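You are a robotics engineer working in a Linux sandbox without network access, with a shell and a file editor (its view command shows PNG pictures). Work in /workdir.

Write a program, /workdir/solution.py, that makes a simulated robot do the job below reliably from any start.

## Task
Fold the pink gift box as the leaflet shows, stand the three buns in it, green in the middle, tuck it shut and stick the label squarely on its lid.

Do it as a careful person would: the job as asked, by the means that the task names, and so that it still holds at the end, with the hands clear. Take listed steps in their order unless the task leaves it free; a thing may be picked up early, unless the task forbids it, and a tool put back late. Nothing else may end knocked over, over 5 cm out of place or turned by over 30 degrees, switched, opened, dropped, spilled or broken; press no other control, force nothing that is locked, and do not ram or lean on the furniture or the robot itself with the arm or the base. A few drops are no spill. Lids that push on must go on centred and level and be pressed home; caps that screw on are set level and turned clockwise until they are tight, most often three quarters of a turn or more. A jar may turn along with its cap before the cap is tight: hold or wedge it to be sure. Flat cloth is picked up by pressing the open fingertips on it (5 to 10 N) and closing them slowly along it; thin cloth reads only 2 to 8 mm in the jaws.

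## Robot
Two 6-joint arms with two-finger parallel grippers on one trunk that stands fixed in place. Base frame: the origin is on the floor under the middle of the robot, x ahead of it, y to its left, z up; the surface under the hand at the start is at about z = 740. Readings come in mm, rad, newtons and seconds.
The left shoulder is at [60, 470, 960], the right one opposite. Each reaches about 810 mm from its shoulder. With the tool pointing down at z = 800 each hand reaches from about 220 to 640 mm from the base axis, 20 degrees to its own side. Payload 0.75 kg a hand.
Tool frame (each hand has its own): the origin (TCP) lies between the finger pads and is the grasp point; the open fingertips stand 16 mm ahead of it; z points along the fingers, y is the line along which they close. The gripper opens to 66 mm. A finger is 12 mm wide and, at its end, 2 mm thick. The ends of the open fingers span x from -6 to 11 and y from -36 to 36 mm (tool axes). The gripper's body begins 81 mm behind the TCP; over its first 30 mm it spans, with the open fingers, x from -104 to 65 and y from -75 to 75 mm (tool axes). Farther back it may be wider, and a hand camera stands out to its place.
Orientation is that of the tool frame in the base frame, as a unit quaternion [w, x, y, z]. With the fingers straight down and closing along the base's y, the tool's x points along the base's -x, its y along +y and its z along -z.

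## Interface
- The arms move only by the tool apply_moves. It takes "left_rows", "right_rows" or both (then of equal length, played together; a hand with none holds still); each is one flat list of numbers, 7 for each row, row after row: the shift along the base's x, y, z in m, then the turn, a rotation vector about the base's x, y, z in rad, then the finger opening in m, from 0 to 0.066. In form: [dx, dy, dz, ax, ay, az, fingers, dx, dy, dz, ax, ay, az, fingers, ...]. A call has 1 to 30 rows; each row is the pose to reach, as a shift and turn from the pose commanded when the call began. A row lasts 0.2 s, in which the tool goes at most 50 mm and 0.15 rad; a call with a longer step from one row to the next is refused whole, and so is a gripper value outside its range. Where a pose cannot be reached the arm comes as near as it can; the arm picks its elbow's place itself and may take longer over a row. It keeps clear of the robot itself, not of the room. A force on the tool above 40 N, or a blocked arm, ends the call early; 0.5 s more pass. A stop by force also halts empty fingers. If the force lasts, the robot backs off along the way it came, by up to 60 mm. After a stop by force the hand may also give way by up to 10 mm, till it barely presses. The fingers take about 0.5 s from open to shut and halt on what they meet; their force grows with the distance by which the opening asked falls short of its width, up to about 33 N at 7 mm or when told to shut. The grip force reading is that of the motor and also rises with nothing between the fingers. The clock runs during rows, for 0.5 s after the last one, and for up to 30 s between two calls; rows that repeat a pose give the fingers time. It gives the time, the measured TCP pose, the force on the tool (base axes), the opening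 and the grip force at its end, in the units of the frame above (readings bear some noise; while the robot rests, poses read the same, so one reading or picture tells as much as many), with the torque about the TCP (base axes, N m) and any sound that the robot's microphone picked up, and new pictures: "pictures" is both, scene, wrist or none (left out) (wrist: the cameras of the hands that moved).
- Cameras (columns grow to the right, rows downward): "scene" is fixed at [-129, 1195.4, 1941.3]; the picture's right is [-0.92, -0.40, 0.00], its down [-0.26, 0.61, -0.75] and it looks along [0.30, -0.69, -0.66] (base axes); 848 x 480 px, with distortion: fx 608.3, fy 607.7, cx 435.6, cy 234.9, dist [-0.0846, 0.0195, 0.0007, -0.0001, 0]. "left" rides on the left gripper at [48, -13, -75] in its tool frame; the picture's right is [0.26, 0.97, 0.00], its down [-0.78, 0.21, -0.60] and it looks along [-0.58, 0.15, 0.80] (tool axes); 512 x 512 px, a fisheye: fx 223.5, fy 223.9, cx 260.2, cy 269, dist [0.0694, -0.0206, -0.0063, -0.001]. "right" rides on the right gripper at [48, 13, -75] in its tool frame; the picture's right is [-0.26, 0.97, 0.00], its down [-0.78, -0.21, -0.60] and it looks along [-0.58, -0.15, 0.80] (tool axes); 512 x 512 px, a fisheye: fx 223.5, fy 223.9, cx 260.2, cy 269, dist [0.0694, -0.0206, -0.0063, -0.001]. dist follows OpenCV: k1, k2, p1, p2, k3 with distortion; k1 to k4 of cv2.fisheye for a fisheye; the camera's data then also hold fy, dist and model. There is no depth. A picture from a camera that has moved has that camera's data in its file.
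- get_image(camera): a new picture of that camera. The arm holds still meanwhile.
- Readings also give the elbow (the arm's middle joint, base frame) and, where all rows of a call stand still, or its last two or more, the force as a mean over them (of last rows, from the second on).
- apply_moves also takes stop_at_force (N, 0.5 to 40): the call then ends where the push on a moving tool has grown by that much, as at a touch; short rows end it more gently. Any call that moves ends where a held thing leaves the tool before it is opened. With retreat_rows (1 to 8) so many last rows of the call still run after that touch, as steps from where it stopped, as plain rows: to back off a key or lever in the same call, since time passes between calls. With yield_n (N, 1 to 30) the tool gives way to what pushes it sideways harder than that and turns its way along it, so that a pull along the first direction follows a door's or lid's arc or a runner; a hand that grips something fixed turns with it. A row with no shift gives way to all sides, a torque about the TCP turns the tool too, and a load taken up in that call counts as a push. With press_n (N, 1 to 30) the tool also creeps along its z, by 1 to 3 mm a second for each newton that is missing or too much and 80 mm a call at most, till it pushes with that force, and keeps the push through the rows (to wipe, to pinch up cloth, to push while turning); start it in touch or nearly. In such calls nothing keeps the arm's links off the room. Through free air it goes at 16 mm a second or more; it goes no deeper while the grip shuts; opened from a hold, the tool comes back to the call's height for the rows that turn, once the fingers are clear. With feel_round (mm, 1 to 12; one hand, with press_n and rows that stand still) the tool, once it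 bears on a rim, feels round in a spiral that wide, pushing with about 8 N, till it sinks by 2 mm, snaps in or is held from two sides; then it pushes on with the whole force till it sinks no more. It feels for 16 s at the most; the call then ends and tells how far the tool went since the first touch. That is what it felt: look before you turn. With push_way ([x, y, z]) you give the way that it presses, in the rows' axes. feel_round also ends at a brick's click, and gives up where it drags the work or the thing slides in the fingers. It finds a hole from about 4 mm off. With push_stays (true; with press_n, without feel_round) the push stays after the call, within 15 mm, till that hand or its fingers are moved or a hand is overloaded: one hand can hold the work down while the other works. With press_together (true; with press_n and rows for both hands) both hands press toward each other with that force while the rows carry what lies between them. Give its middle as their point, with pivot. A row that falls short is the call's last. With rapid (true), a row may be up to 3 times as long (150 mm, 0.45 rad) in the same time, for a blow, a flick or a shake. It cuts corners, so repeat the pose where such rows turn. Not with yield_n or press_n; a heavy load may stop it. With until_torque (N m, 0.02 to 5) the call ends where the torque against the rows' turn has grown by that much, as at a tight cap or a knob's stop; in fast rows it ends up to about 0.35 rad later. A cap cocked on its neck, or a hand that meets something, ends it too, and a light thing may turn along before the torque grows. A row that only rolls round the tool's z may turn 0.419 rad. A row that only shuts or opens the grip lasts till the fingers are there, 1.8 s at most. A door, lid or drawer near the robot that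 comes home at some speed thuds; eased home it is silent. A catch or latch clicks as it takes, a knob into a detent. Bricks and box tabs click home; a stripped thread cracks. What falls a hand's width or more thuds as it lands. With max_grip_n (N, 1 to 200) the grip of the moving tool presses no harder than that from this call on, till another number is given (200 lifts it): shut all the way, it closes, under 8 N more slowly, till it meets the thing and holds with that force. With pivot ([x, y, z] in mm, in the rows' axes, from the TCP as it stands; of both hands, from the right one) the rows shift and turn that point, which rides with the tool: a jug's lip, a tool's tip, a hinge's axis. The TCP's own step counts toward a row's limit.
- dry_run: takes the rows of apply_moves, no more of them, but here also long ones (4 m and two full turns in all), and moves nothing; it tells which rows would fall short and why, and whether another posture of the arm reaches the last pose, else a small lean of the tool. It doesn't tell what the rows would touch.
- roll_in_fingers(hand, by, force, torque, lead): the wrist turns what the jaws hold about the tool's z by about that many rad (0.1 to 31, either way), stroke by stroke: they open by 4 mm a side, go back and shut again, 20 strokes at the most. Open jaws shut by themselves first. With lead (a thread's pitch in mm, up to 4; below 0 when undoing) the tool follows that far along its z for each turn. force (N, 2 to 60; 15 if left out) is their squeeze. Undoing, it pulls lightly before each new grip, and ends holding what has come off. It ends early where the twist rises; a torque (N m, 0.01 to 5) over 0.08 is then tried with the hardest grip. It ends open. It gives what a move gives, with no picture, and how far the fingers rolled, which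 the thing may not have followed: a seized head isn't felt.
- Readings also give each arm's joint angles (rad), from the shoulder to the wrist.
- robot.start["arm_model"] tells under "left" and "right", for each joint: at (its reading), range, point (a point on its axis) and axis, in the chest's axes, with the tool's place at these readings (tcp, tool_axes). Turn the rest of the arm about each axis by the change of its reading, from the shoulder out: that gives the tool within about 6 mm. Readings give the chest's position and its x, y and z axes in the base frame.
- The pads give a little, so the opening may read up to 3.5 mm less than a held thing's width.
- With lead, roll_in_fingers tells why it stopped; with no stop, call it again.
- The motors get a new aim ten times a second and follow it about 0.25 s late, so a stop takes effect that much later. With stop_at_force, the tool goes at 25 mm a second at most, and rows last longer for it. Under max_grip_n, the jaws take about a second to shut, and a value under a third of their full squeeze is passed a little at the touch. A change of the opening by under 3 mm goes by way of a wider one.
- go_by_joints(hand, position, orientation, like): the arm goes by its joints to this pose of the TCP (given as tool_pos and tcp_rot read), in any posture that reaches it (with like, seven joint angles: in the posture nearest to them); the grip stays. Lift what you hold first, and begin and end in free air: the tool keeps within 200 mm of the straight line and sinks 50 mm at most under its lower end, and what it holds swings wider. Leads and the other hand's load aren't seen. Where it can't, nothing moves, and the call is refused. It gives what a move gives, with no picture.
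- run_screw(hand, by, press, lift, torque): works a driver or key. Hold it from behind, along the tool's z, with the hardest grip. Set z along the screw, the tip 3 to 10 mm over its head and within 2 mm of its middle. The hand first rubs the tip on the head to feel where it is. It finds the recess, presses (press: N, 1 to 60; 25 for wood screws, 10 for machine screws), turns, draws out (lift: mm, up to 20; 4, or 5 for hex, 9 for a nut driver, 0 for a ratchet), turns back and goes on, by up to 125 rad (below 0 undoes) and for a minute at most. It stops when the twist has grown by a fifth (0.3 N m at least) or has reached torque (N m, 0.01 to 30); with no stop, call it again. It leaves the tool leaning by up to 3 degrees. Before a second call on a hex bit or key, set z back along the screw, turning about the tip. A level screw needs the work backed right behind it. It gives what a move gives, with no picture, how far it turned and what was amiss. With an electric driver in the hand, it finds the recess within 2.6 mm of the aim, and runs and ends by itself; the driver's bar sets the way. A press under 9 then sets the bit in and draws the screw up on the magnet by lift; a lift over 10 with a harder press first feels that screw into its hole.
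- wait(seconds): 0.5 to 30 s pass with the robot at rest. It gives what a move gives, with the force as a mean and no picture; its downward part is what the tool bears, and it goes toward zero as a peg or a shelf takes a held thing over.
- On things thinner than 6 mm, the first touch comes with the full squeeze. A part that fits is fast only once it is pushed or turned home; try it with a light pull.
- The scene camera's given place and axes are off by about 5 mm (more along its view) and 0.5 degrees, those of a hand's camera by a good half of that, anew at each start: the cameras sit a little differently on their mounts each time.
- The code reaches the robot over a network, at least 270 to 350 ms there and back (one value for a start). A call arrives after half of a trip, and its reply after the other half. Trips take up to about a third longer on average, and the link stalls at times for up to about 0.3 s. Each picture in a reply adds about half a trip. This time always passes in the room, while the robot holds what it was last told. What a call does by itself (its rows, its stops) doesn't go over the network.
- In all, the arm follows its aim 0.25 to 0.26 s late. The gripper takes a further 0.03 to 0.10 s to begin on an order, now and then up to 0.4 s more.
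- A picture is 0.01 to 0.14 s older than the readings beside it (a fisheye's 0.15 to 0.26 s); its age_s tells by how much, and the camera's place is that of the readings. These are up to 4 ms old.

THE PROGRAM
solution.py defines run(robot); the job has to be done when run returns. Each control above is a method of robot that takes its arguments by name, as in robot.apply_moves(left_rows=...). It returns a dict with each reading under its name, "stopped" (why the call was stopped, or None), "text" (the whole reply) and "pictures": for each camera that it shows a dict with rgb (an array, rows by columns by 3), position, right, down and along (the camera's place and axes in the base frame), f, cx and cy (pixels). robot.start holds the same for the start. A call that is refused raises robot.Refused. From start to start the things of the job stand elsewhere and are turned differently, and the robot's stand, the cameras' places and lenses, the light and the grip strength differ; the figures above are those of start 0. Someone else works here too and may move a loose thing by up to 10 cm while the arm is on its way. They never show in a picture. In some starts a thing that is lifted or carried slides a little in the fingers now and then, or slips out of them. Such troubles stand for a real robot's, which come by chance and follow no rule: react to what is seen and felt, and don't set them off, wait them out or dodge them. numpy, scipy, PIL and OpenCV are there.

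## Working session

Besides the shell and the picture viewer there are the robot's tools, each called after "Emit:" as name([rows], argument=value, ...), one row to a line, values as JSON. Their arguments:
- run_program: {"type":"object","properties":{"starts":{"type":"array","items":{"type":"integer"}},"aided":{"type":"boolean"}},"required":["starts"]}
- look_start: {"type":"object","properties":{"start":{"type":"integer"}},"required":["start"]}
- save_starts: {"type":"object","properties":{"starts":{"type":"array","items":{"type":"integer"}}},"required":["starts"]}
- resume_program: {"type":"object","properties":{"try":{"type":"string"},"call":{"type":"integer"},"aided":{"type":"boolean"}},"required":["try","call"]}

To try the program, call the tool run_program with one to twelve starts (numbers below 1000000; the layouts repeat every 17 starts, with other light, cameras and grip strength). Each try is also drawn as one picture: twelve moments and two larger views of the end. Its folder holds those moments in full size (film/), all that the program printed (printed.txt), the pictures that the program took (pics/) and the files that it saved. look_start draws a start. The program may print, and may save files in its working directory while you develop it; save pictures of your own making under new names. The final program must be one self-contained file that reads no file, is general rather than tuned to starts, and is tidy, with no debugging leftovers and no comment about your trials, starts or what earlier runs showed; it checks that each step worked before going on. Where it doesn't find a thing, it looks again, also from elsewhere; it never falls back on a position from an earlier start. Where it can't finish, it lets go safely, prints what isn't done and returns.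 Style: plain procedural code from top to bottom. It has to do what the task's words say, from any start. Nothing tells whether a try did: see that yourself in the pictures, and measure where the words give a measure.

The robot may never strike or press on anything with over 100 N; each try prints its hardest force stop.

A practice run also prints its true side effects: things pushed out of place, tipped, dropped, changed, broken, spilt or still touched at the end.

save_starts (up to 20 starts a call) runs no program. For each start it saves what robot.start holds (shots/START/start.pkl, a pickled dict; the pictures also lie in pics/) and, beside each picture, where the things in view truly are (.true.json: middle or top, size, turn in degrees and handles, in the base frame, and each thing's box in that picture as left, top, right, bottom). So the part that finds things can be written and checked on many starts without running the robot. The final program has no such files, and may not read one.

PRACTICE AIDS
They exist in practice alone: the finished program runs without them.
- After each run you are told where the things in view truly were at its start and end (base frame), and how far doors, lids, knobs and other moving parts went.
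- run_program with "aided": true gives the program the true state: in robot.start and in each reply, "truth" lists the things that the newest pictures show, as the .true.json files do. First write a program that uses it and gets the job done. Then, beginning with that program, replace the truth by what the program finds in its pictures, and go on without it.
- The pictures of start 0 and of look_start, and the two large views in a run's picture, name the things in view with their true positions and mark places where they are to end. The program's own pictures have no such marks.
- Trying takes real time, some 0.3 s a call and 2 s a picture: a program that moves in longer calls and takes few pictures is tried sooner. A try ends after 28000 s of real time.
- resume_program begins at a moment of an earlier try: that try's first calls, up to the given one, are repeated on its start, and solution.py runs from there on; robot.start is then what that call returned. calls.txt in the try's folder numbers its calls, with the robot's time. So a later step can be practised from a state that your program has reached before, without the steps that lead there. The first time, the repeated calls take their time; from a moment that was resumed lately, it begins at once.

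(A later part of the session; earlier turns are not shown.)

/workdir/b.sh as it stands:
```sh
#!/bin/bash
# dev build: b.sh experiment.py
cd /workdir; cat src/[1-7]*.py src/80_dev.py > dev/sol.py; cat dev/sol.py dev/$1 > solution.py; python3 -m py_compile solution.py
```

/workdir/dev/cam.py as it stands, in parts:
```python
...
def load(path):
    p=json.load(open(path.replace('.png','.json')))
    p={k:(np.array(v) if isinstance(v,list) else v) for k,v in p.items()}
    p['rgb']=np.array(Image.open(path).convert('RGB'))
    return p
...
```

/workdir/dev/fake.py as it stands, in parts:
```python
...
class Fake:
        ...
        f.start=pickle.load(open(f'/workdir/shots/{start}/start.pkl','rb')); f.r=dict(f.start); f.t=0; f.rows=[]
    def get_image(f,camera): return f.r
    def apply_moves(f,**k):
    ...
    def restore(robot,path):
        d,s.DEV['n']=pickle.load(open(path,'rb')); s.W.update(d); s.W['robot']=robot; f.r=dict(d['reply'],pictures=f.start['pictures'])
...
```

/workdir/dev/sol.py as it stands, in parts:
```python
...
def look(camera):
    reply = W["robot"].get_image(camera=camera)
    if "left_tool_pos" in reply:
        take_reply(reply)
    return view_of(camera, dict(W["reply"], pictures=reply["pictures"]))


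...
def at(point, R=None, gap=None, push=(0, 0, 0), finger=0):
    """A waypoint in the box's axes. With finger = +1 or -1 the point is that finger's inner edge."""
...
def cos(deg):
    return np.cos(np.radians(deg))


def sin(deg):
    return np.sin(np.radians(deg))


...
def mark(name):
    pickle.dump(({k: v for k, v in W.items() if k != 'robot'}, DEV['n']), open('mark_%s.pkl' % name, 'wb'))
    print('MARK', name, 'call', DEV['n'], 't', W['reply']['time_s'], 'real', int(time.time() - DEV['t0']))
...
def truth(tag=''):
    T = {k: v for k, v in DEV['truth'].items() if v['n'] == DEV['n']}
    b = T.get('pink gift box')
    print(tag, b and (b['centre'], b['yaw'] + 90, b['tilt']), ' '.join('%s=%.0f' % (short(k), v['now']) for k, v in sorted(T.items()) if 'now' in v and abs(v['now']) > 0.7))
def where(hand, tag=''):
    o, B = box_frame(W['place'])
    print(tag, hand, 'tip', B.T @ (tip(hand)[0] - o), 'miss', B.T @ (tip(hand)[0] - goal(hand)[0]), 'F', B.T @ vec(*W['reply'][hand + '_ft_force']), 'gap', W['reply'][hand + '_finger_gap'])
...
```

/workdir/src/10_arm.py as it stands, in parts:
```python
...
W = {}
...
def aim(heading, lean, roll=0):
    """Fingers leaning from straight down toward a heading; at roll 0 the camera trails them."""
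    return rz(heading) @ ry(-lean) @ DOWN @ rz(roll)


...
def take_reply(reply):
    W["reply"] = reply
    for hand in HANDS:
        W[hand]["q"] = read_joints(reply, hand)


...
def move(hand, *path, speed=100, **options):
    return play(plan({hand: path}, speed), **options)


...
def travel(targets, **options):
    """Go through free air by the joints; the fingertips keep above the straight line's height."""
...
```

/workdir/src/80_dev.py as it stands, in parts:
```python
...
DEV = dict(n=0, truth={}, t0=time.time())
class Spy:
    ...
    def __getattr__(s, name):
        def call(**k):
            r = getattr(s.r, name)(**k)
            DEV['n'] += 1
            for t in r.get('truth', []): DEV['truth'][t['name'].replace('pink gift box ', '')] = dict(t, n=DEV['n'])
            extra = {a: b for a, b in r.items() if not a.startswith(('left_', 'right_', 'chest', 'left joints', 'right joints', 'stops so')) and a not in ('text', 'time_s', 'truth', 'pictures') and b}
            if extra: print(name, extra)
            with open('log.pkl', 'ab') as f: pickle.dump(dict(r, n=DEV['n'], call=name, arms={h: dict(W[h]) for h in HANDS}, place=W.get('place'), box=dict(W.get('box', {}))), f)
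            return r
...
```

View /workdir/pics/leaf.png

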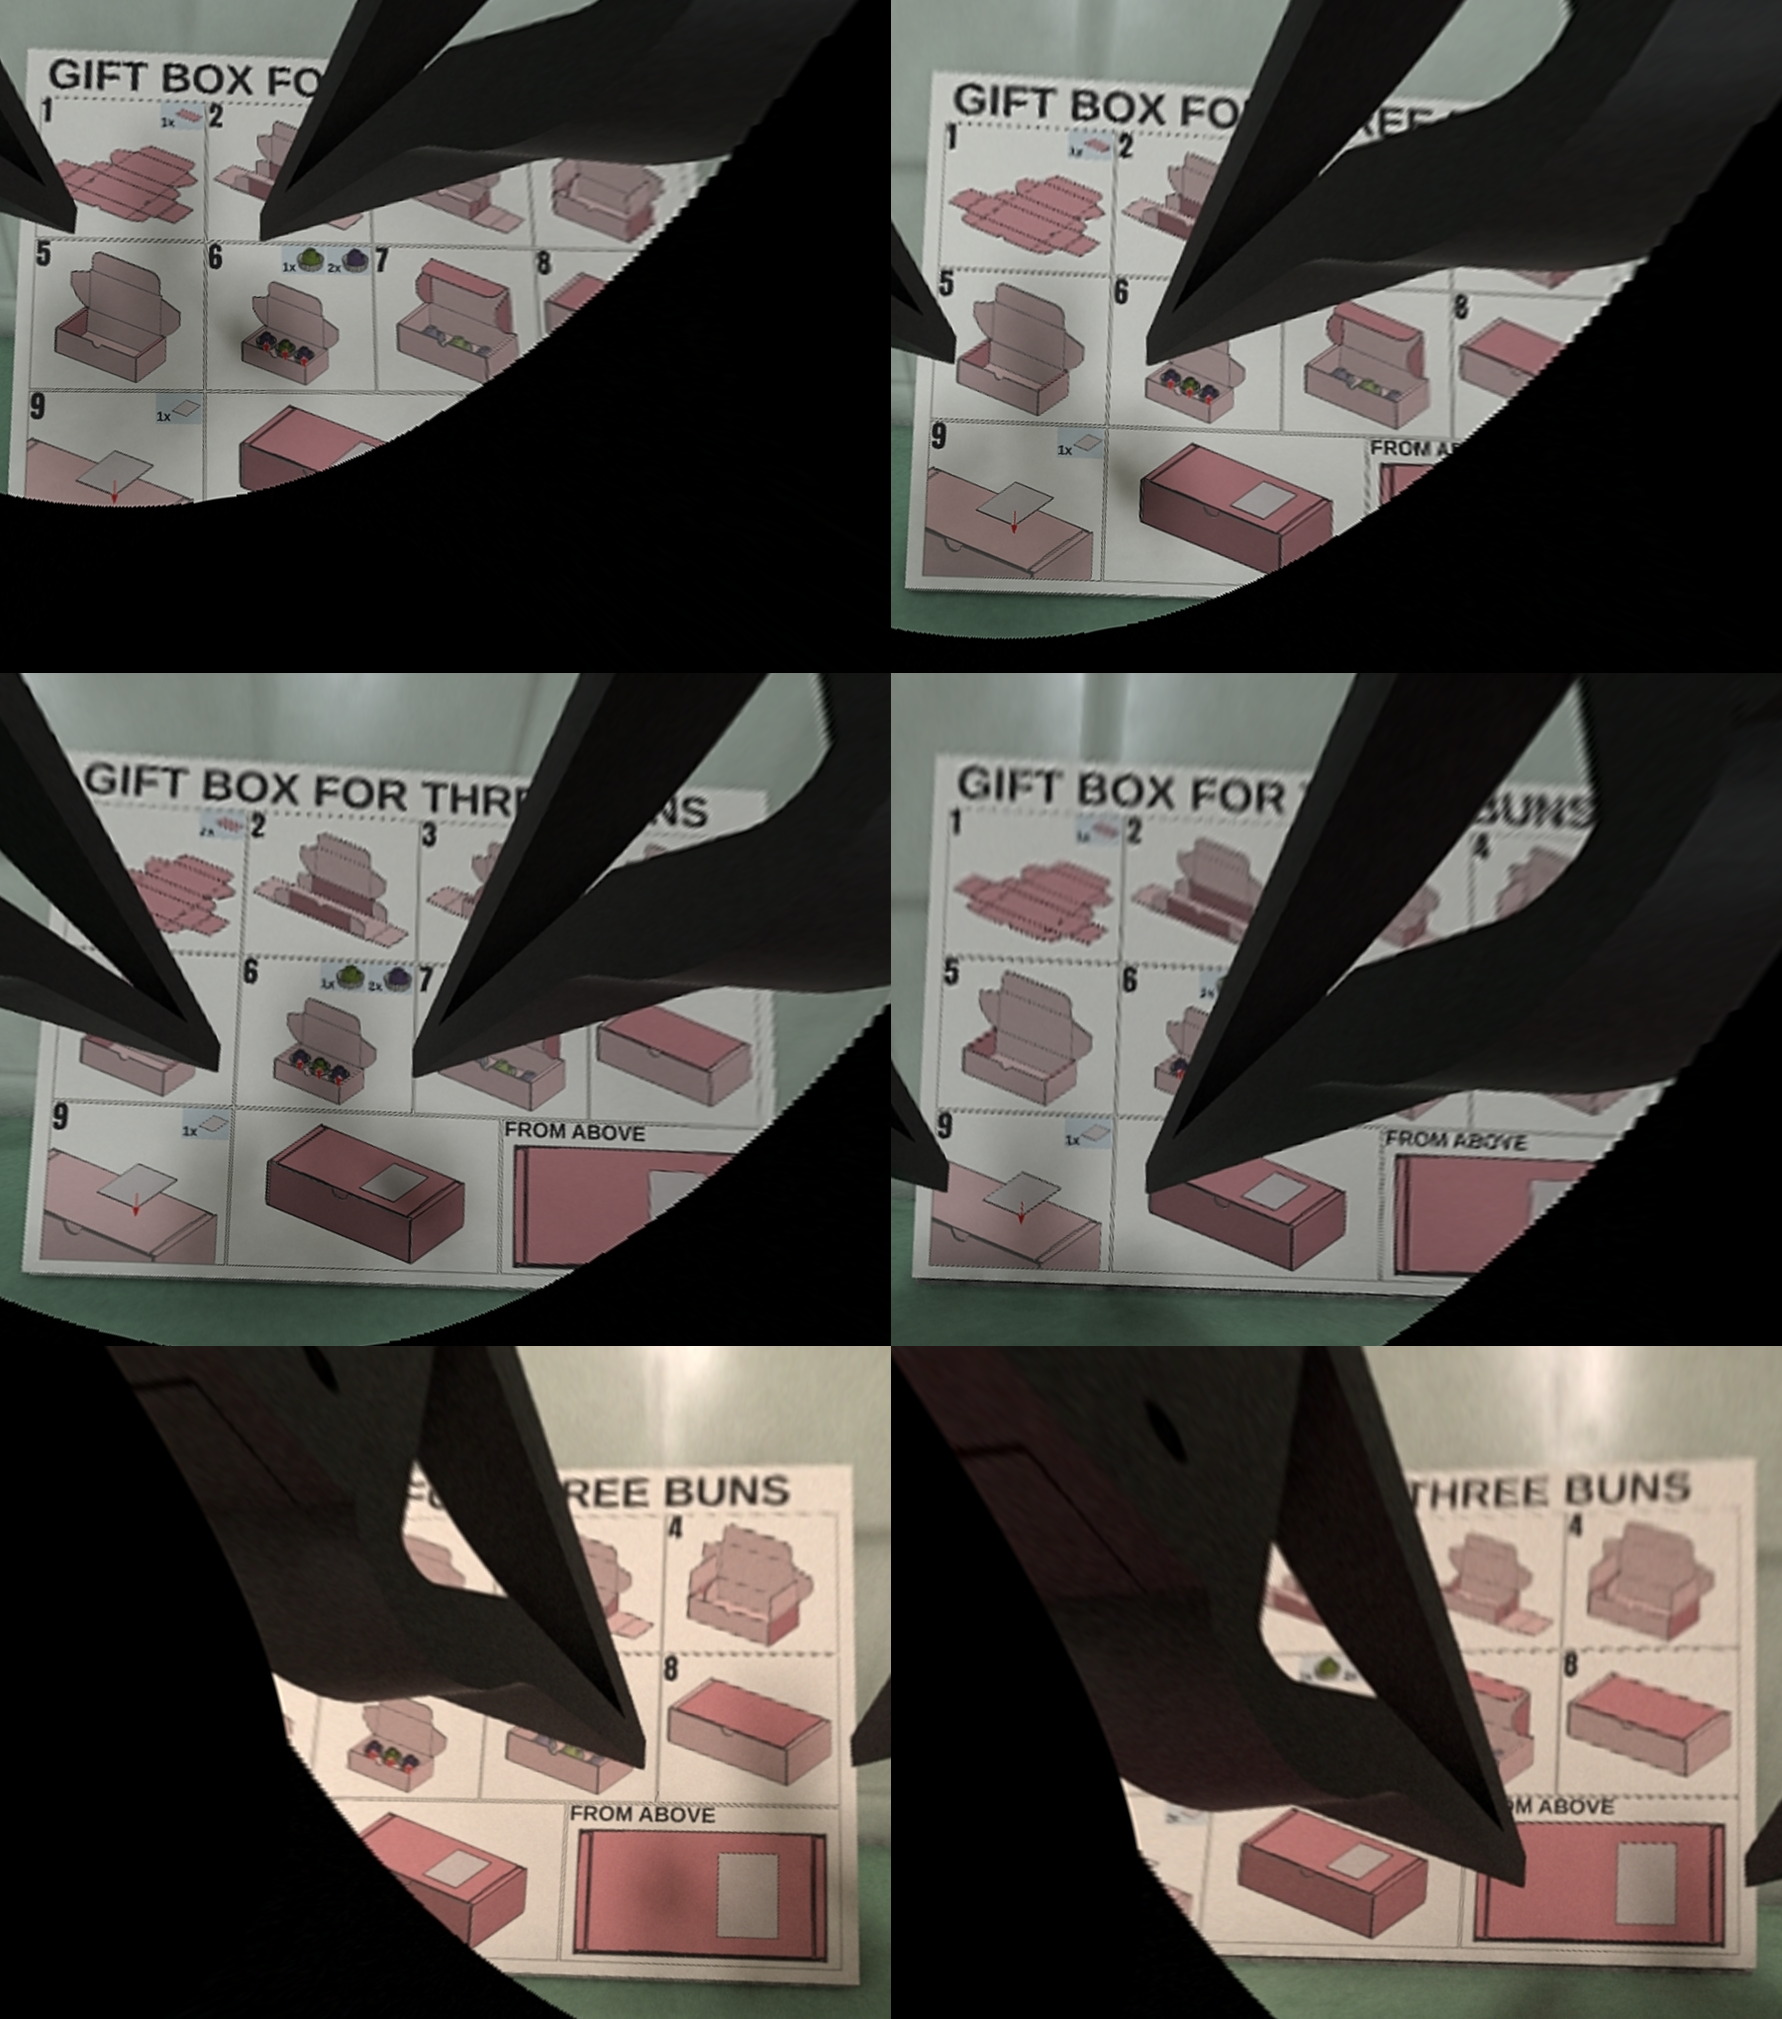

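View /workdir/pics/blank.png

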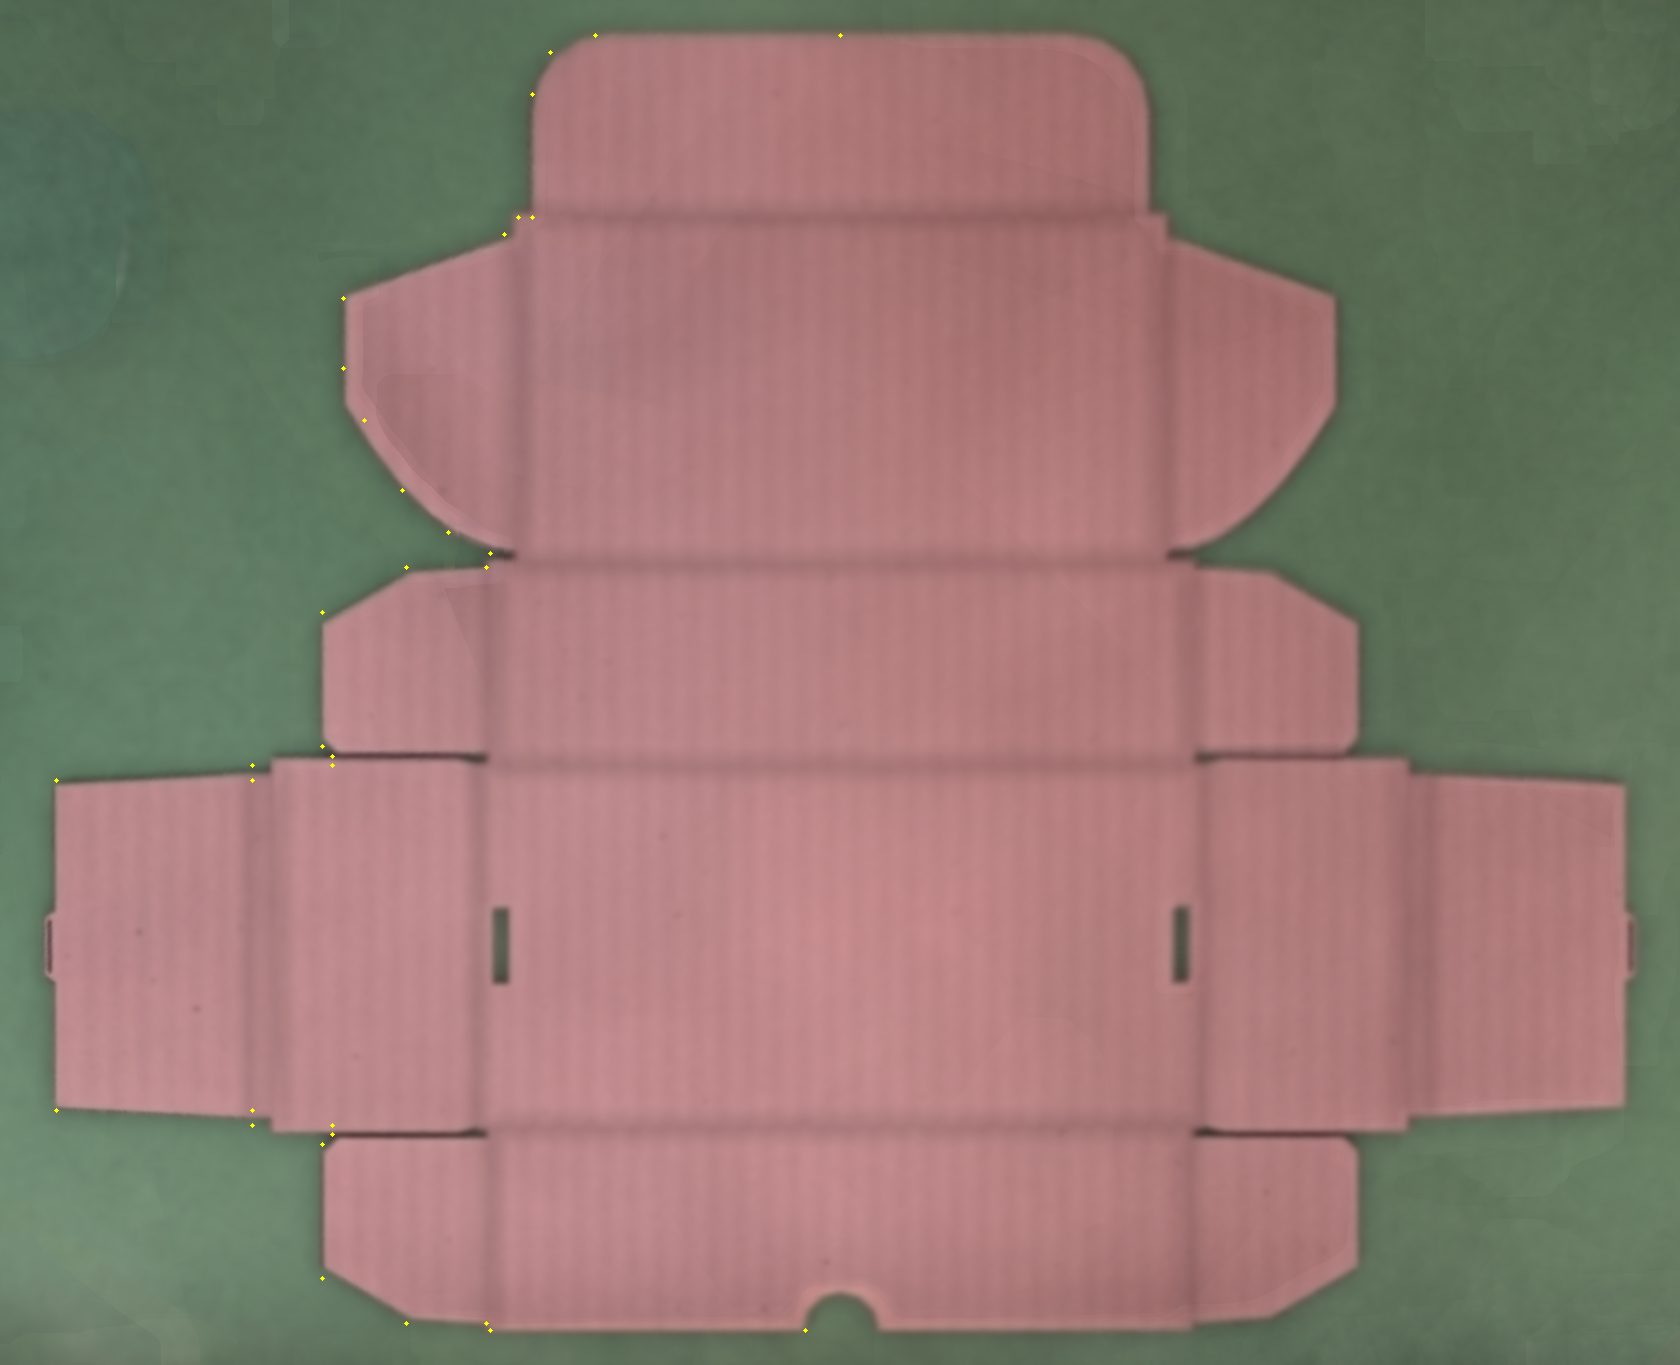

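View /workdir/runs/006_start9/film.png

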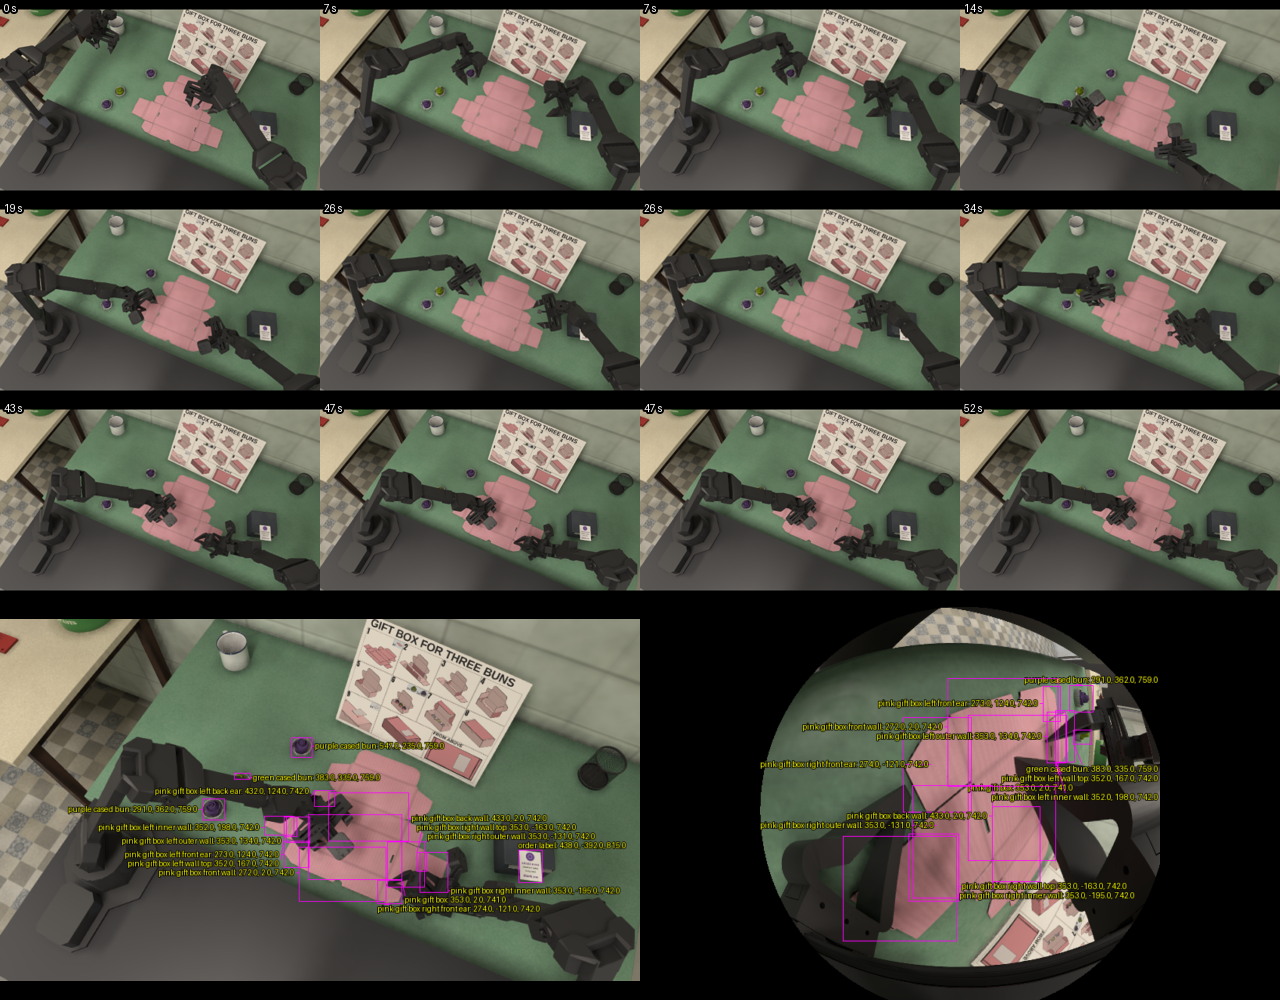

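```bash
cd /workdir && cat > dev/e6.py <<'EOF'
def dev(robot):
    restore(robot,'/workdir/runs/006_start9/mark_cal.pkl')
    H=aim(-60,20,60); R=aim(90,20,90); f=1 if R[2,1]<0 else -1
    travel({'left':at((0,60,50),H,66),'right':at((-75,-158,40),R,66,finger=f)})
    move('left',at((0,60,3)),at((0,60,3),push=(0,0,-12)),speed=50)
    W['place']=W['place']+(1.5,-2.5,0)
    P=lambda x,y,z,push=(0,0,0),g=66,l=20:at((x,y,z),aim(90,l,90),g,push,f)
    move('right',P(-75,-156,0.5),speed=40,pictures='both'); where('right'); truth(); mark('ear')
    for y in (-152,-148,-144,-140):
        move('right',P(-75,y,0.5),speed=20); where('right',y); truth()
    for z in (2,4,7,12):
        move('right',P(-75,-139,z),speed=20); where('right',z); truth()
    arc=lambda a,r=38:P(-75,-100-r*cos(a),1.5+r*sin(a),l=float(np.interp(a,(15,60,120),(20,45,0))))
    a0=15
    for a in (45,70,90,120):
        move('right',*[arc(b) for b in np.linspace(a0,a,8)],speed=40,pictures='wrist'); where('right',a); truth('pushed')
        a0=max(10,a-100)
        move('right',*[arc(b) for b in np.linspace(a,a0,8)],speed=40); truth('released')
    move('right',P(-75,-150,70)); truth('away'); take_reply(robot.wait(seconds=15)); truth('15 s')
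    move('right',P(25,-232,30),P(25,-232,0.5),speed=60,pictures='both')
    for y in (-226,-222,-218,-214):
        move('right',P(25,y,0.5),speed=20); where('right',y); truth()
    for y,z in ((-214,3),(-214,8),(-210,20),(-200,40),(-180,65),(-150,80),(-120,85)):
        move('right',P(25,y,z),speed=30); where('right',z); truth()
    look('scene'); truth()
    move('right',P(25,-200,100),P(25,-250,120),pictures='both'); truth()
EOF
cat >> dev/fake.py <<'EOF'
EOF
sed -i 's/    def get_image(f,camera): return f.r/    def get_image(f,camera): return f.r\n    def wait(f,seconds): return f.r/' dev/fake.py
./b.sh e6.py && python3 dev/fake.py
```

```text
fake ok 43 calls 66 s [349.1   6.3   0.4]
```

Emit:
resume_program(try="006_start9", call=8, aided=true)

```text
start 9: the program ran to its end; ended at 79 s after 18 calls; force stops 1, the hardest at 40 N; side effects: gift box is still touched; picture: runs/007_start9/film.png
truly, at the start (base frame, mm): pink gift box middle [351.0, 5.0, 741.0], turned -90.0 degrees; purple cased bun middle [291.0, 362.0, 759.0], turned -103.0 degrees; green cased bun middle [383.0, 335.0, 759.0], turned -61.0 degrees; purple cased bun middle [547.0, 235.0, 759.0], turned 18.0 degrees; order label middle [438.0, -392.0, 815.0], turned -74.0 degrees; pink gift box right outer wall middle [351.0, -127.0, 741.0], turned to -0.0 degrees (shut 90.0, open 0.0); pink gift box right front ear middle [272.0, -117.0, 741.0], turned to -0.0 degrees (shut 90.0, open 0.0); pink gift box right wall top middle [351.0, -160.0, 741.0], turned to -0.0 degrees (shut 90.0, open 0.0); pink gift box right back ear middle [430.0, -117.0, 741.0], turned to 0.0 degrees (shut 90.0, open 0.0); pink gift box front wall middle [271.0, 5.0, 741.0],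 turned to 0.0 degrees (shut 90.0, open 0.0); pink gift box right inner wall middle [351.0, -191.0, 741.0], turned to -0.0 degrees (shut 90.0, open 0.0); pink gift box back wall middle [432.0, 5.0, 741.0], turned to -0.0 degrees (shut 90.0, open 0.0); pink gift box right lid wing middle [511.0, -108.0, 741.0], turned to 0.0 degrees (shut 90.0, open 0.0); pink gift box lid middle [510.0, 5.0, 741.0], turned to -0.0 degrees (shut 90.0, open 0.0); pink gift box left inner wall middle [351.0, 202.0, 741.0], turned to -0.0 degrees (shut 90.0, open 0.0); pink gift box left outer wall middle [351.0, 138.0, 741.0], turned to -0.0 degrees (shut 90.0, open 0.0)
truly, at the end (base frame, mm): pink gift box middle [359.0, 12.0, 741.0], turned -90.0 degrees; purple cased bun middle [291.0, 362.0, 759.0], turned -103.0 degrees; purple cased bun middle [547.0, 235.0, 759.0], turned 18.0 degrees; order label middle [438.0, -392.0, 815.0], turned -74.0 degrees; pink gift box right front ear middle [281.0, -111.0, 742.0], turned to 0.2 degrees (shut 90.0, open 0.0); pink gift box left outer wall middle [359.0, 144.0, 742.0], turned to 0.2 degrees (shut 90.0, open 0.0); pink gift box front wall middle [279.0, 11.0, 742.0], turned to 0.4 degrees (shut 90.0, open 0.0); pink gift box right outer wall middle [360.0, -121.0, 742.0], turned to 0.8 degrees (shut 90.0, open 0.0); pink gift box left front ear middle [280.0, 134.0, 742.0], turned to 0.2 degrees (shut 90.0, open 0.0); pink gift box left back ear middle [438.0, 134.0, 742.0], turned to 0.3 degrees (shut 90.0, open 0.0); pink gift box left wall top middle [359.0, 176.0, 742.0], turned to 0.0 degrees (shut 90.0, open 0.0); pink gift box back wall middle [440.0, 12.0, 742.0], turned to 0.1 degrees (shut 90.0, open 0.0); pink gift box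 right wall top middle [360.0, -153.0, 742.0], turned to -0.2 degrees (shut 90.0, open 0.0); pink gift box left inner wall middle [359.0, 208.0, 742.0], turned to -0.0 degrees (shut 90.0, open 0.0); pink gift box right inner wall middle [360.0, -185.0, 743.0], turned to -0.2 degrees (shut 90.0, open 0.0); pink gift box right back ear middle [439.0, -111.0, 742.0], turned to -0.0 degrees (shut 90.0, open 0.0)
truly, parts that move: pink gift box right outer wall turns from 90 (shut) to 0 (open) degrees: -0 at the start, -0 to 0.8 on the way, 0.8 at the end; pink gift box right front ear turns from 90 (shut) to 0 (open) degrees: -0 at the start, -0 to 9.4 on the way, 0.2 at the end; pink gift box right wall top turns from 90 (shut) to 0 (open) degrees: -0 at the start, -0.2 to -0 on the way, -0.2 at the end; pink gift box right back ear turns from 90 (shut) to 0 (open) degrees: 0 at the start, 0 to 0 on the way, -0 at the end; pink gift box front wall turns from 90 (shut) to 0 (open) degrees: 0 at the start, 0 to 0.4 on the way, 0.4 at the end; pink gift box right inner wall turns from 90 (shut) to 0 (open) degrees: -0 at the start, -0.2 to -0 on the way, -0.2 at the end; pink gift box back wall turns from 90 (shut) to 0 (open) degrees: -0 at the start, -0 to 0.1 on the way, 0.1 at the end; pink gift box right lid wing turns from 90 (shut) to 0 (open) degrees: 0 at the start, 0 to 0 on the way, 0 at the end
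Traceback (most recent call last):
  File "solution.py", line 640, in run
    try: dev(Spy(robot))
         ~~~^^^^^^^^^^^^
  File "solution.py", line 658, in dev
    move('right',*[arc(b) for b in np.linspace(a0,a,8)],speed=40,pictures='wrist'); where('right',a); truth('pushed')
    ~~~~^^^^^^^^^^^^^^^^^^^^^^^^^^^^^^^^^^^^^^^^^^^^^^^^^^^^^^^^^^^^^^^^^^^^^^^^^^
  File "solution.py", line 278, in move
    return play(plan({hand: path}, speed), **options)
  File "solution.py", line 241, in play
    raise Trouble("the arm stopped: %s" % (reply["stopped"] or reply[short[0]]))
<run_path>.Trouble: the arm stopped: stopped in row 18 (left hand): the force on the tool passed its limit at 40 N (the readings are from after the stop) (hand on the other arm); the commanded pose is now the measured one
```

```bash
cd /workdir && cat $(ls -d runs/* | tail -1)/log.txt
```

```text
[11]  right tip [ -75.9 -126.7   11.5] miss [-0.9 -1.8 -0.3] F [-1.7 -2.8  5. ] gap 66.0
[11]  ([353.0, 3.0, 741.0], 0.0, 0) 
[11] MARK ear call 11 t 46.5 real 34
[12] -152 right tip [ -75.4 -126.6   11.1] miss [-0.4 -5.6 -0.7] F [ -4.7 -10.4  10.6] gap 66.0
[12]  ([353.0, 3.0, 741.0], 0.0, 0) 
[13] -148 right tip [ -74.2 -123.1   11.1] miss [ 0.8 -6.2 -0.7] F [ -3.2 -10.5  10.3] gap 66.0
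[13]  ([353.0, 3.0, 741.0], 0.0, 0) 
[14] -144 right tip [ -73.4 -120.2   11.2] miss [ 1.6 -7.2 -0.6] F [ -4.7 -13.   12.2] gap 66.0
[14]  ([353.0, 3.0, 741.0], 0.0, 0) 
[15] -140 right tip [ -72.8 -119.4   11. ] miss [  2.2 -10.4  -0.8] F [ -5.9 -14.8  15.4] gap 66.0
[15]  ([353.0, 3.0, 741.0], 0.0, 0) 
[16] 2 right tip [ -72.4 -115.1   11.8] miss [ 2.6 -7.1 -1.5] F [-1.7 -8.7 -1.4] gap 66.0
[16]  ([353.0, 3.0, 741.0], 0.0, 0) RFE=1
[17] 4 right tip [ -72.5 -115.2   12.1] miss [ 2.5 -7.2 -3.2] F [ 0.3 -5.4 -3.7] gap 66.0
[17]  ([353.0, 3.0, 741.0], 0.0, 0) RFE=1
[18] 7 right tip [ -72.6 -115.1   13.2] miss [ 2.4 -7.1 -5.1] F [ 0.5 -6.  -3.6] gap 66.0
[18]  ([353.0, 3.0, 741.0], 0.0, 0) RFE=3
[19] 12 right tip [ -72.7 -114.4   19.4] miss [ 2.3 -6.4 -3.9] F [-0.8 -5.9 -1.7] gap 66.0
[19]  ([352.0, 3.0, 741.0], 0.0, 0) RFE=9
[20] 45 right tip [ -73.7 -100.    47.7] miss [ 1.3  0.4 -0.4] F [ 2.6  2.9 -2.8] gap 66.0
[20] pushed ([352.0, 3.0, 741.0], 0.0, 0) 
[21] released ([352.0, 3.0, 741.0], 0.0, 0) 
[22] 70 right tip [-76.3 -86.5  57.2] miss [-1.3  0.3 -0.1] F [-0.1 -1.1 -2.1] gap 66.0
[22] pushed ([352.0, 3.0, 741.0], 0.0, 0) 
[23] released ([352.0, 3.0, 741.0], 0.0, 0) 
[24] 90 right tip [-76.6 -70.3  51.5] miss [-1.6 -0.8 -0.7] F [-2.4 -3.9  0.1] gap 66.0
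[24] pushed ([352.0, 3.0, 741.0], 0.0, 0) 
[25] released ([352.0, 3.0, 741.0], 0.0, 0) 
[26] apply_moves {'stopped': 'stopped in row 18 (left hand): the force on the tool passed its limit at 40 N (the readings are from after the stop) (hand on the other arm); the commanded pose is now the measured one', 'stopped in row 18 (left hand)': 'the force on the tool passed its limit at 40 N (the readings are from after the stop) (hand on the other arm); the commanded pose is now the measured one'}
[26] Traceback (most recent call last):
  File "solution.py", line 640, in run
    try: dev(Spy(robot))
         ~~~^^^^^^^^^^^^
  File "solution.py", line 658, in dev
    move('right',*[arc(b) for b in np.linspace(a0,a,8)],speed=40,pictures='wrist'); where('right',a); truth('pushed')
    ~~~~^^^^^^^^^^^^^^^^^^^^^^^^^^^^^^^^^^^^^^^^^^^^^^^^^^^^^^^^^^^^^^^^^^^^^^^^^^
  File "solution.py", line 278, in move
    return play(plan({hand: path}, speed), **options)
  File "solution.py", line 241, in play
    raise Trouble("the arm stopped: %s" % (reply["stopped"] or reply[short[0]]))
<run_path>.Trouble: the arm stopped: stopped in row 18 (left hand): the force on the tool passed its limit at 40 N (the readings are from after the stop) (hand on the other arm); the commanded pose is now the measured one

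[26] real 77
```

```bash
cd /workdir && cat > dev/e6.py <<'EOF'
def dev(robot):
    restore(robot,'/workdir/runs/006_start9/mark_cal.pkl')
    H=aim(-70,30,0); R=aim(90,20,90); f=1 if R[2,1]<0 else -1
    travel({'left':at((0,70,50),H,66),'right':at((-75,-158,40),R,66,finger=f)})
    move('left',at((0,70,3)),at((0,70,3),push=(0,0,-18)),speed=50)
    W['place']=W['place']+(1.5,-2.5,0)
    P=lambda x,y,z,push=(0,0,0),g=66,l=10:at((x,y,z),aim(90,l,90),g,push,f)
    L=lambda F:at((0,70,3),push=(0,-F,-18))
    for x,hinge,r,angles in ((-75,100,47,(20,40,60)),(75,100,47,(30,50,80)),(25,103.5,120,(10,20,40))):
      for a in angles:
        arc=lambda a,F=8:P(x,-hinge-r*cos(a),r*sin(a),(0,F*cos(a),-F*sin(a)),l=min(8+0.8*a,55))
        move('right',P(x,-hinge-r-25,70),P(x,-hinge-r-5,10),P(x,-hinge-r-5,0),speed=80)
        move('right',arc(0),speed=20,pictures='wrist'); where('right',a); truth('contact')
        move('right',*[arc(b) for b in np.linspace(0,a,8)],speed=60); where('right',a); truth('pushed')
        move('right',P(x,-hinge-r*cos(a)-25,r*sin(a)+10)); truth('released')
    take_reply(robot.wait(seconds=15)); truth('15 s')
EOF
./b.sh e6.py && python3 dev/fake.py
```

```text
  near singular 10 left [0.86, 0.59, 1.94, 1.05, 0.2, -1.37]
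  near singular 11 left [0.86, 0.59, 1.94, 1.05, 0.2, -1.37]
fake ok 47 calls 83 s [349.1   6.3   0.4]
```

Emit:
resume_program(try="006_start9", call=8, aided=true)

```text
start 9: the program ran to its end; ended at 141 s after 39 calls; force stops 0; side effects: gift box is still touched; picture: runs/008_start9/film.png
truly, at the start (base frame, mm): pink gift box middle [351.0, 5.0, 741.0], turned -90.0 degrees; purple cased bun middle [291.0, 362.0, 759.0], turned -103.0 degrees; green cased bun middle [383.0, 335.0, 759.0], turned -61.0 degrees; purple cased bun middle [547.0, 235.0, 759.0], turned 18.0 degrees; order label middle [438.0, -392.0, 815.0], turned -74.0 degrees; pink gift box right outer wall middle [351.0, -127.0, 741.0], turned to -0.0 degrees (shut 90.0, open 0.0); pink gift box right front ear middle [272.0, -117.0, 741.0], turned to -0.0 degrees (shut 90.0, open 0.0); pink gift box right wall top middle [351.0, -160.0, 741.0], turned to -0.0 degrees (shut 90.0, open 0.0); pink gift box right back ear middle [430.0, -117.0, 741.0], turned to 0.0 degrees (shut 90.0, open 0.0); pink gift box front wall middle [271.0, 5.0, 741.0], turned to 0.0 degrees (shut 90.0, open 0.0); pink gift box right inner wall middle [351.0, -191.0, 741.0], turned to -0.0 degrees (shut 90.0, open 0.0); pink gift box back wall middle [432.0, 5.0, 741.0], turned to -0.0 degrees (shut 90.0, open 0.0); pink gift box right lid wing middle [511.0, -108.0, 741.0], turned to 0.0 degrees (shut 90.0, open 0.0); pink gift box lid middle [510.0, 5.0, 741.0], turned to -0.0 degrees (shut 90.0, open 0.0); pink gift box left inner wall middle [351.0, 202.0, 741.0], turned to -0.0 degrees (shut 90.0, open 0.0); pink gift box left outer wall middle [351.0, 138.0, 741.0], turned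 to -0.0 degrees (shut 90.0, open 0.0)
truly, at the end (base frame, mm): pink gift box middle [352.0, 7.0, 741.0], turned -90.0 degrees; purple cased bun middle [291.0, 362.0, 759.0], turned -103.0 degrees; green cased bun middle [383.0, 335.0, 759.0], turned -61.0 degrees; purple cased bun middle [547.0, 235.0, 759.0], turned 18.0 degrees; order label middle [438.0, -392.0, 815.0], turned -74.0 degrees; pink gift box left outer wall middle [351.0, 140.0, 742.0], turned to 0.1 degrees (shut 90.0, open 0.0); pink gift box left wall top middle [351.0, 172.0, 742.0], turned to -0.0 degrees (shut 90.0, open 0.0); pink gift box left front ear middle [272.0, 129.0, 742.0], turned to 0.0 degrees (shut 90.0, open 0.0); pink gift box left back ear middle [431.0, 130.0, 742.0], turned to 0.1 degrees (shut 90.0, open 0.0); pink gift box right inner wall middle [354.0, -189.0, 742.0], turned to -0.5 degrees (shut 90.0, open 0.0); pink gift box front wall middle [272.0, 7.0, 742.0], turned to 0.5 degrees (shut 90.0, open 0.0); pink gift box back wall middle [433.0, 8.0, 742.0], turned to 0.0 degrees (shut 90.0, open 0.0); pink gift box right wall top middle [354.0, -158.0, 742.0], turned to -0.5 degrees (shut 90.0, open 0.0); pink gift box left inner wall middle [351.0, 204.0, 742.0], turned to -0.0 degrees (shut 90.0, open 0.0); pink gift box right outer wall middle [354.0, -125.0, 742.0], turned to 0.6 degrees (shut 90.0, open 0.0); pink gift box right back ear middle [433.0, -114.0, 742.0], turned to 1.3 degrees (shut 90.0, open 0.0)
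truly, parts that move: pink gift box right outer wall turns from 90 (shut) to 0 (open) degrees: -0 at the start, -0 to 0.7 on the way, 0.6 at the end; pink gift box right front ear turns from 90 (shut) to 0 (open) degrees: -0 at the start, -0 to 46.3 on the way, 19.4 at the end; pink gift box right wall top turns from 90 (shut) to 0 (open) degrees: -0 at the start, -0.6 to 10.5 on the way, -0.5 at the end; pink gift box right back ear turns from 90 (shut) to 0 (open) degrees: 0 at the start, 0 to 1.3 on the way, 1.3 at the end; pink gift box front wall turns from 90 (shut) to 0 (open) degrees: 0 at the start, 0 to 0.5 on the way, 0.5 at the end; pink gift box right inner wall turns from 90 (shut) to 0 (open) degrees: -0 at the start, -0.5 to 11.1 on the way, -0.5 at the end; pink gift box back wall turns from 90 (shut) to 0 (open) degrees: -0 at the start, -0 to -0 on the way, 0 at the end; pink gift box right lid wing turns from 90 (shut) to 0 (open) degrees: 0 at the start, 0 to 0 on the way, -0 at the end
```

```bash
cd /workdir && cat $(ls -d runs/* | tail -1)/log.txt
```

```text
[12] 20 right tip [ -76.6 -112.1    5. ] miss [-1.6  2.3  0.4] F [ -4.  -18.3   5.3] gap 66.0
[12] contact ([351.0, 4.0, 741.0], 0.0, 0) 
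[13] 20 right tip [ -77.6 -111.3   28.8] miss [-2.6  2.7 -0.7] F [ 2.  -4.5 -0.1] gap 66.0
[13] pushed ([351.0, 5.0, 741.0], 0.0, 0) RFE=19
[14] released ([351.0, 5.0, 741.0], 0.0, 0) RFE=3
[16] 40 right tip [ -76.2 -110.5    4.7] miss [-1.2  3.8  0.1] F [ -5.  -17.9   5.6] gap 66.0
[16] contact ([351.0, 5.0, 741.0], 0.0, 0) RFE=1
[17] 40 right tip [ -84.3 -105.2   48.9] miss [-9.3  5.5 -2.5] F [ 2.4  2.1 -2.1] gap 66.0
[17] pushed ([351.0, 6.0, 741.0], 0.0, 0) RFE=41
[18] released ([351.0, 6.0, 741.0], 0.0, 0) RFE=16
[20] 60 right tip [ -76.8 -107.2    6. ] miss [-1.8  7.1  1.4] F [ -3.  -14.3   3.7] gap 66.0
[20] contact ([351.0, 6.0, 741.0], -1.0, 0) RFE=14
[21] 60 right tip [ -83.4 -105.7   56.5] miss [ -8.4  -1.1 -11.2] F [0.3 0.8 0.6] gap 66.0
[21] pushed ([351.0, 6.0, 741.0], -1.0, 0) RFE=46
[22] released ([351.0, 6.0, 741.0], -1.0, 0) RFE=19
[24] 30 right tip [ 54.9 -77.7  12. ] miss [-20.1  36.6   7.4] F [-3.8 -3.7  0.6] gap 66.0
[24] contact ([350.0, 6.0, 741.0], -1.0, 0) 
[25] 30 right tip [ 54.2 -90.4  38.6] miss [-20.8  22.3  -2.3] F [ 3.3  3.4 -2.5] gap 66.0
[25] pushed ([350.0, 6.0, 741.0], -1.0, 0) 
[26] released ([350.0, 6.0, 741.0], -1.0, 0) 
[28] 50 right tip [  75.4 -110.1    4.8] miss [0.4 4.2 0.2] F [ -5.1 -16.6   1.7] gap 66.0
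[28] contact ([352.0, 6.0, 741.0], 0.0, 0) 
[29] 50 right tip [ 57.1 -95.6  53. ] miss [-17.9  12.6  -7.5] F [0.6 0.6 1. ] gap 66.0
[29] pushed ([352.0, 6.0, 741.0], 0.0, 0) 
[30] released ([352.0, 6.0, 741.0], 0.0, 0) 
[32] 80 right tip [  74.3 -109.6    4.6] miss [-0.7  4.7 -0. ] F [ -6.2 -17.2   2.7] gap 66.0
[32] contact ([352.0, 7.0, 741.0], 0.0, 0) 
[33] 80 right tip [ 66.5 -90.3  55.8] miss [ -8.5  -1.1 -17.5] F [-3.4 -1.3  1.5] gap 66.0
[33] pushed ([352.0, 7.0, 741.0], 0.0, 0) RBE=1
[34] released ([352.0, 7.0, 741.0], 0.0, 0) RBE=1
[36] 10 right tip [  22.9 -186.2    3.9] miss [-2.1  4.6 -0.7] F [ -7.3 -15.9   7.1] gap 66.0
[36] contact ([352.0, 7.0, 741.0], 0.0, 0) RBE=1
[37] 10 right tip [  22.9 -183.2   30.4] miss [-2.1  6.8  0.5] F [ 3.6 -7.2  0.4] gap 66.0
[37] pushed ([352.0, 7.0, 741.0], 1.0, 0) RBE=1 RIW=11 RWT=10
[38] released ([352.0, 7.0, 741.0], 0.0, 0) RBE=1
[40] 20 right tip [  23.2 -186.2    4.7] miss [-1.8  4.6  0.2] F [ -4.3 -15.2   1.8] gap 66.0
[40] contact ([352.0, 7.0, 741.0], 0.0, 0) RBE=1
[41] 20 right tip [  11.6 -166.    56.6] miss [-13.4  20.1   2.1] F [ 2.5  1.8 -1.9] gap 66.0
[41] pushed ([352.0, 7.0, 741.0], 1.0, 0) RBE=1
[42] released ([352.0, 7.0, 741.0], 1.0, 0) RBE=1
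[44] 40 right tip [  23.7 -186.     4.7] miss [-1.3  4.8  0.1] F [ -5.3 -15.4   4.8] gap 66.0
[44] contact ([352.0, 7.0, 741.0], 0.0, 0) RBE=1
[45] 40 right tip [  11.8 -156.8   95.4] miss [-13.2  13.3  -2.9] F [ 3.7  2.1 -0.8] gap 66.0
[45] pushed ([353.0, 7.0, 741.0], 0.0, 0) RBE=1
[46] released ([353.0, 7.0, 741.0], 0.0, 0) RBE=1
[47] 15 s ([352.0, 7.0, 741.0], 0.0, 0) RBE=1
[47] real 120
```

```bash
cd /workdir && cat >> src/80_dev.py <<'EOF'
def resume(robot, run, n):
    import glob
    with open(glob.glob('/workdir/runs/%s*' % run)[0] + '/log.pkl', 'rb') as f:
        while True:
            x = pickle.load(f)
            if x['n'] == n: break
    W.update(x.get('W') or pickle.load(open('/workdir/runs/006_start9/mark_cal.pkl', 'rb'))[0]); W.update(x['arms'], place=x['place'], robot=robot); DEV['n'] = n
    if DEV.get('fake'): robot.r.r = robot.start = dict(robot.start, **{k: v for k, v in x.items() if k != 'pictures'})
    take_reply(robot.start)
EOF
sed -i "s/box=dict(W.get('box', {}))), f)/W={k: v for k, v in W.items() if k not in ('robot', 'reply', 'views')}), f)/" src/80_dev.py
cat > dev/e7.py <<'EOF'
def dev(robot):
    resume(robot,'008',47)
    f=1 if aim(90,20,90)[2,1]<0 else -1
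    P=lambda x,y,z,push=(0,0,0),g=66,l=50:at((x,y,z),aim(90,l,90),g,push,f)
    x,hinge=-78,100
    arc=lambda a,r=38,**k:P(x,-hinge-r*cos(a)-2*sin(a),1.5+r*sin(a)-2*cos(a),**k)
    move('right',P(x,-170,70),P(x,-160,5),P(x,-140,5),pictures='wrist'); where('right'); truth('under')
    move('right',*[arc(b) for b in np.linspace(10,60,8)],speed=60); where('right'); truth('pushed')
    move('right',arc(10)); truth('released')
    move('right',*[arc(b) for b in np.linspace(10,90,8)],speed=60); where('right'); truth('pushed')
    move('right',arc(50),arc(15),arc(15,60)); truth('released')
    move('right',arc(30,70,g=0,l=35),pictures='wrist'); truth('later')
    for a,hold in ((90,0),(90,40),(110,0),(130,0),(150,0),(170,0),(170,40)):
        move('right',*[arc(b,g=0,l=35) for b in np.linspace(35,a,12)],speed=60,hold=hold); where('right',a); truth('pushed')
        move('right',*[arc(b,g=0,l=35) for b in np.linspace(a,35,6)],arc(30,60,g=0,l=35)); truth('released')
        take_reply(robot.wait(seconds=5)); truth('5 s')
    take_reply(robot.wait(seconds=30)); truth('30 s')
    move('right',arc(30,70,g=0,l=35),pictures='both')
EOF
./b.sh e7.py && python3 dev/fake.py
```

```text
here('right'); truth('under')
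    ~~~~^^^^^^^^^^^^^^^^^^^^^^^^^^^^^^^^^^^^^^^^^^^^^^^^^^^^^^^^^^^^^^^
  File "/workdir/solution.py", line 278, in move
    return play(plan({hand: path}, speed), **options)
  File "/workdir/solution.py", line 233, in play
    reply = W["robot"].apply_moves(**rows, **{k: v for k, v in options.items() if last or k != "pictures"})
  File "/workdir/solution.py", line 621, in call
    extra = {a: b for a, b in r.items() if not a.startswith(('left_', 'right_', 'chest', 'left joints', 'right joints', 'stops so')) and a not in ('text', 'time_s', 'truth', 'pictures') and b}
                                                                                                                                                                                              ^
ValueError: The truth value of an array with more than one element is ambiguous. Use a.any() or a.all()

fake ok 48 calls 3 s [349.1   6.3   0.4]
```

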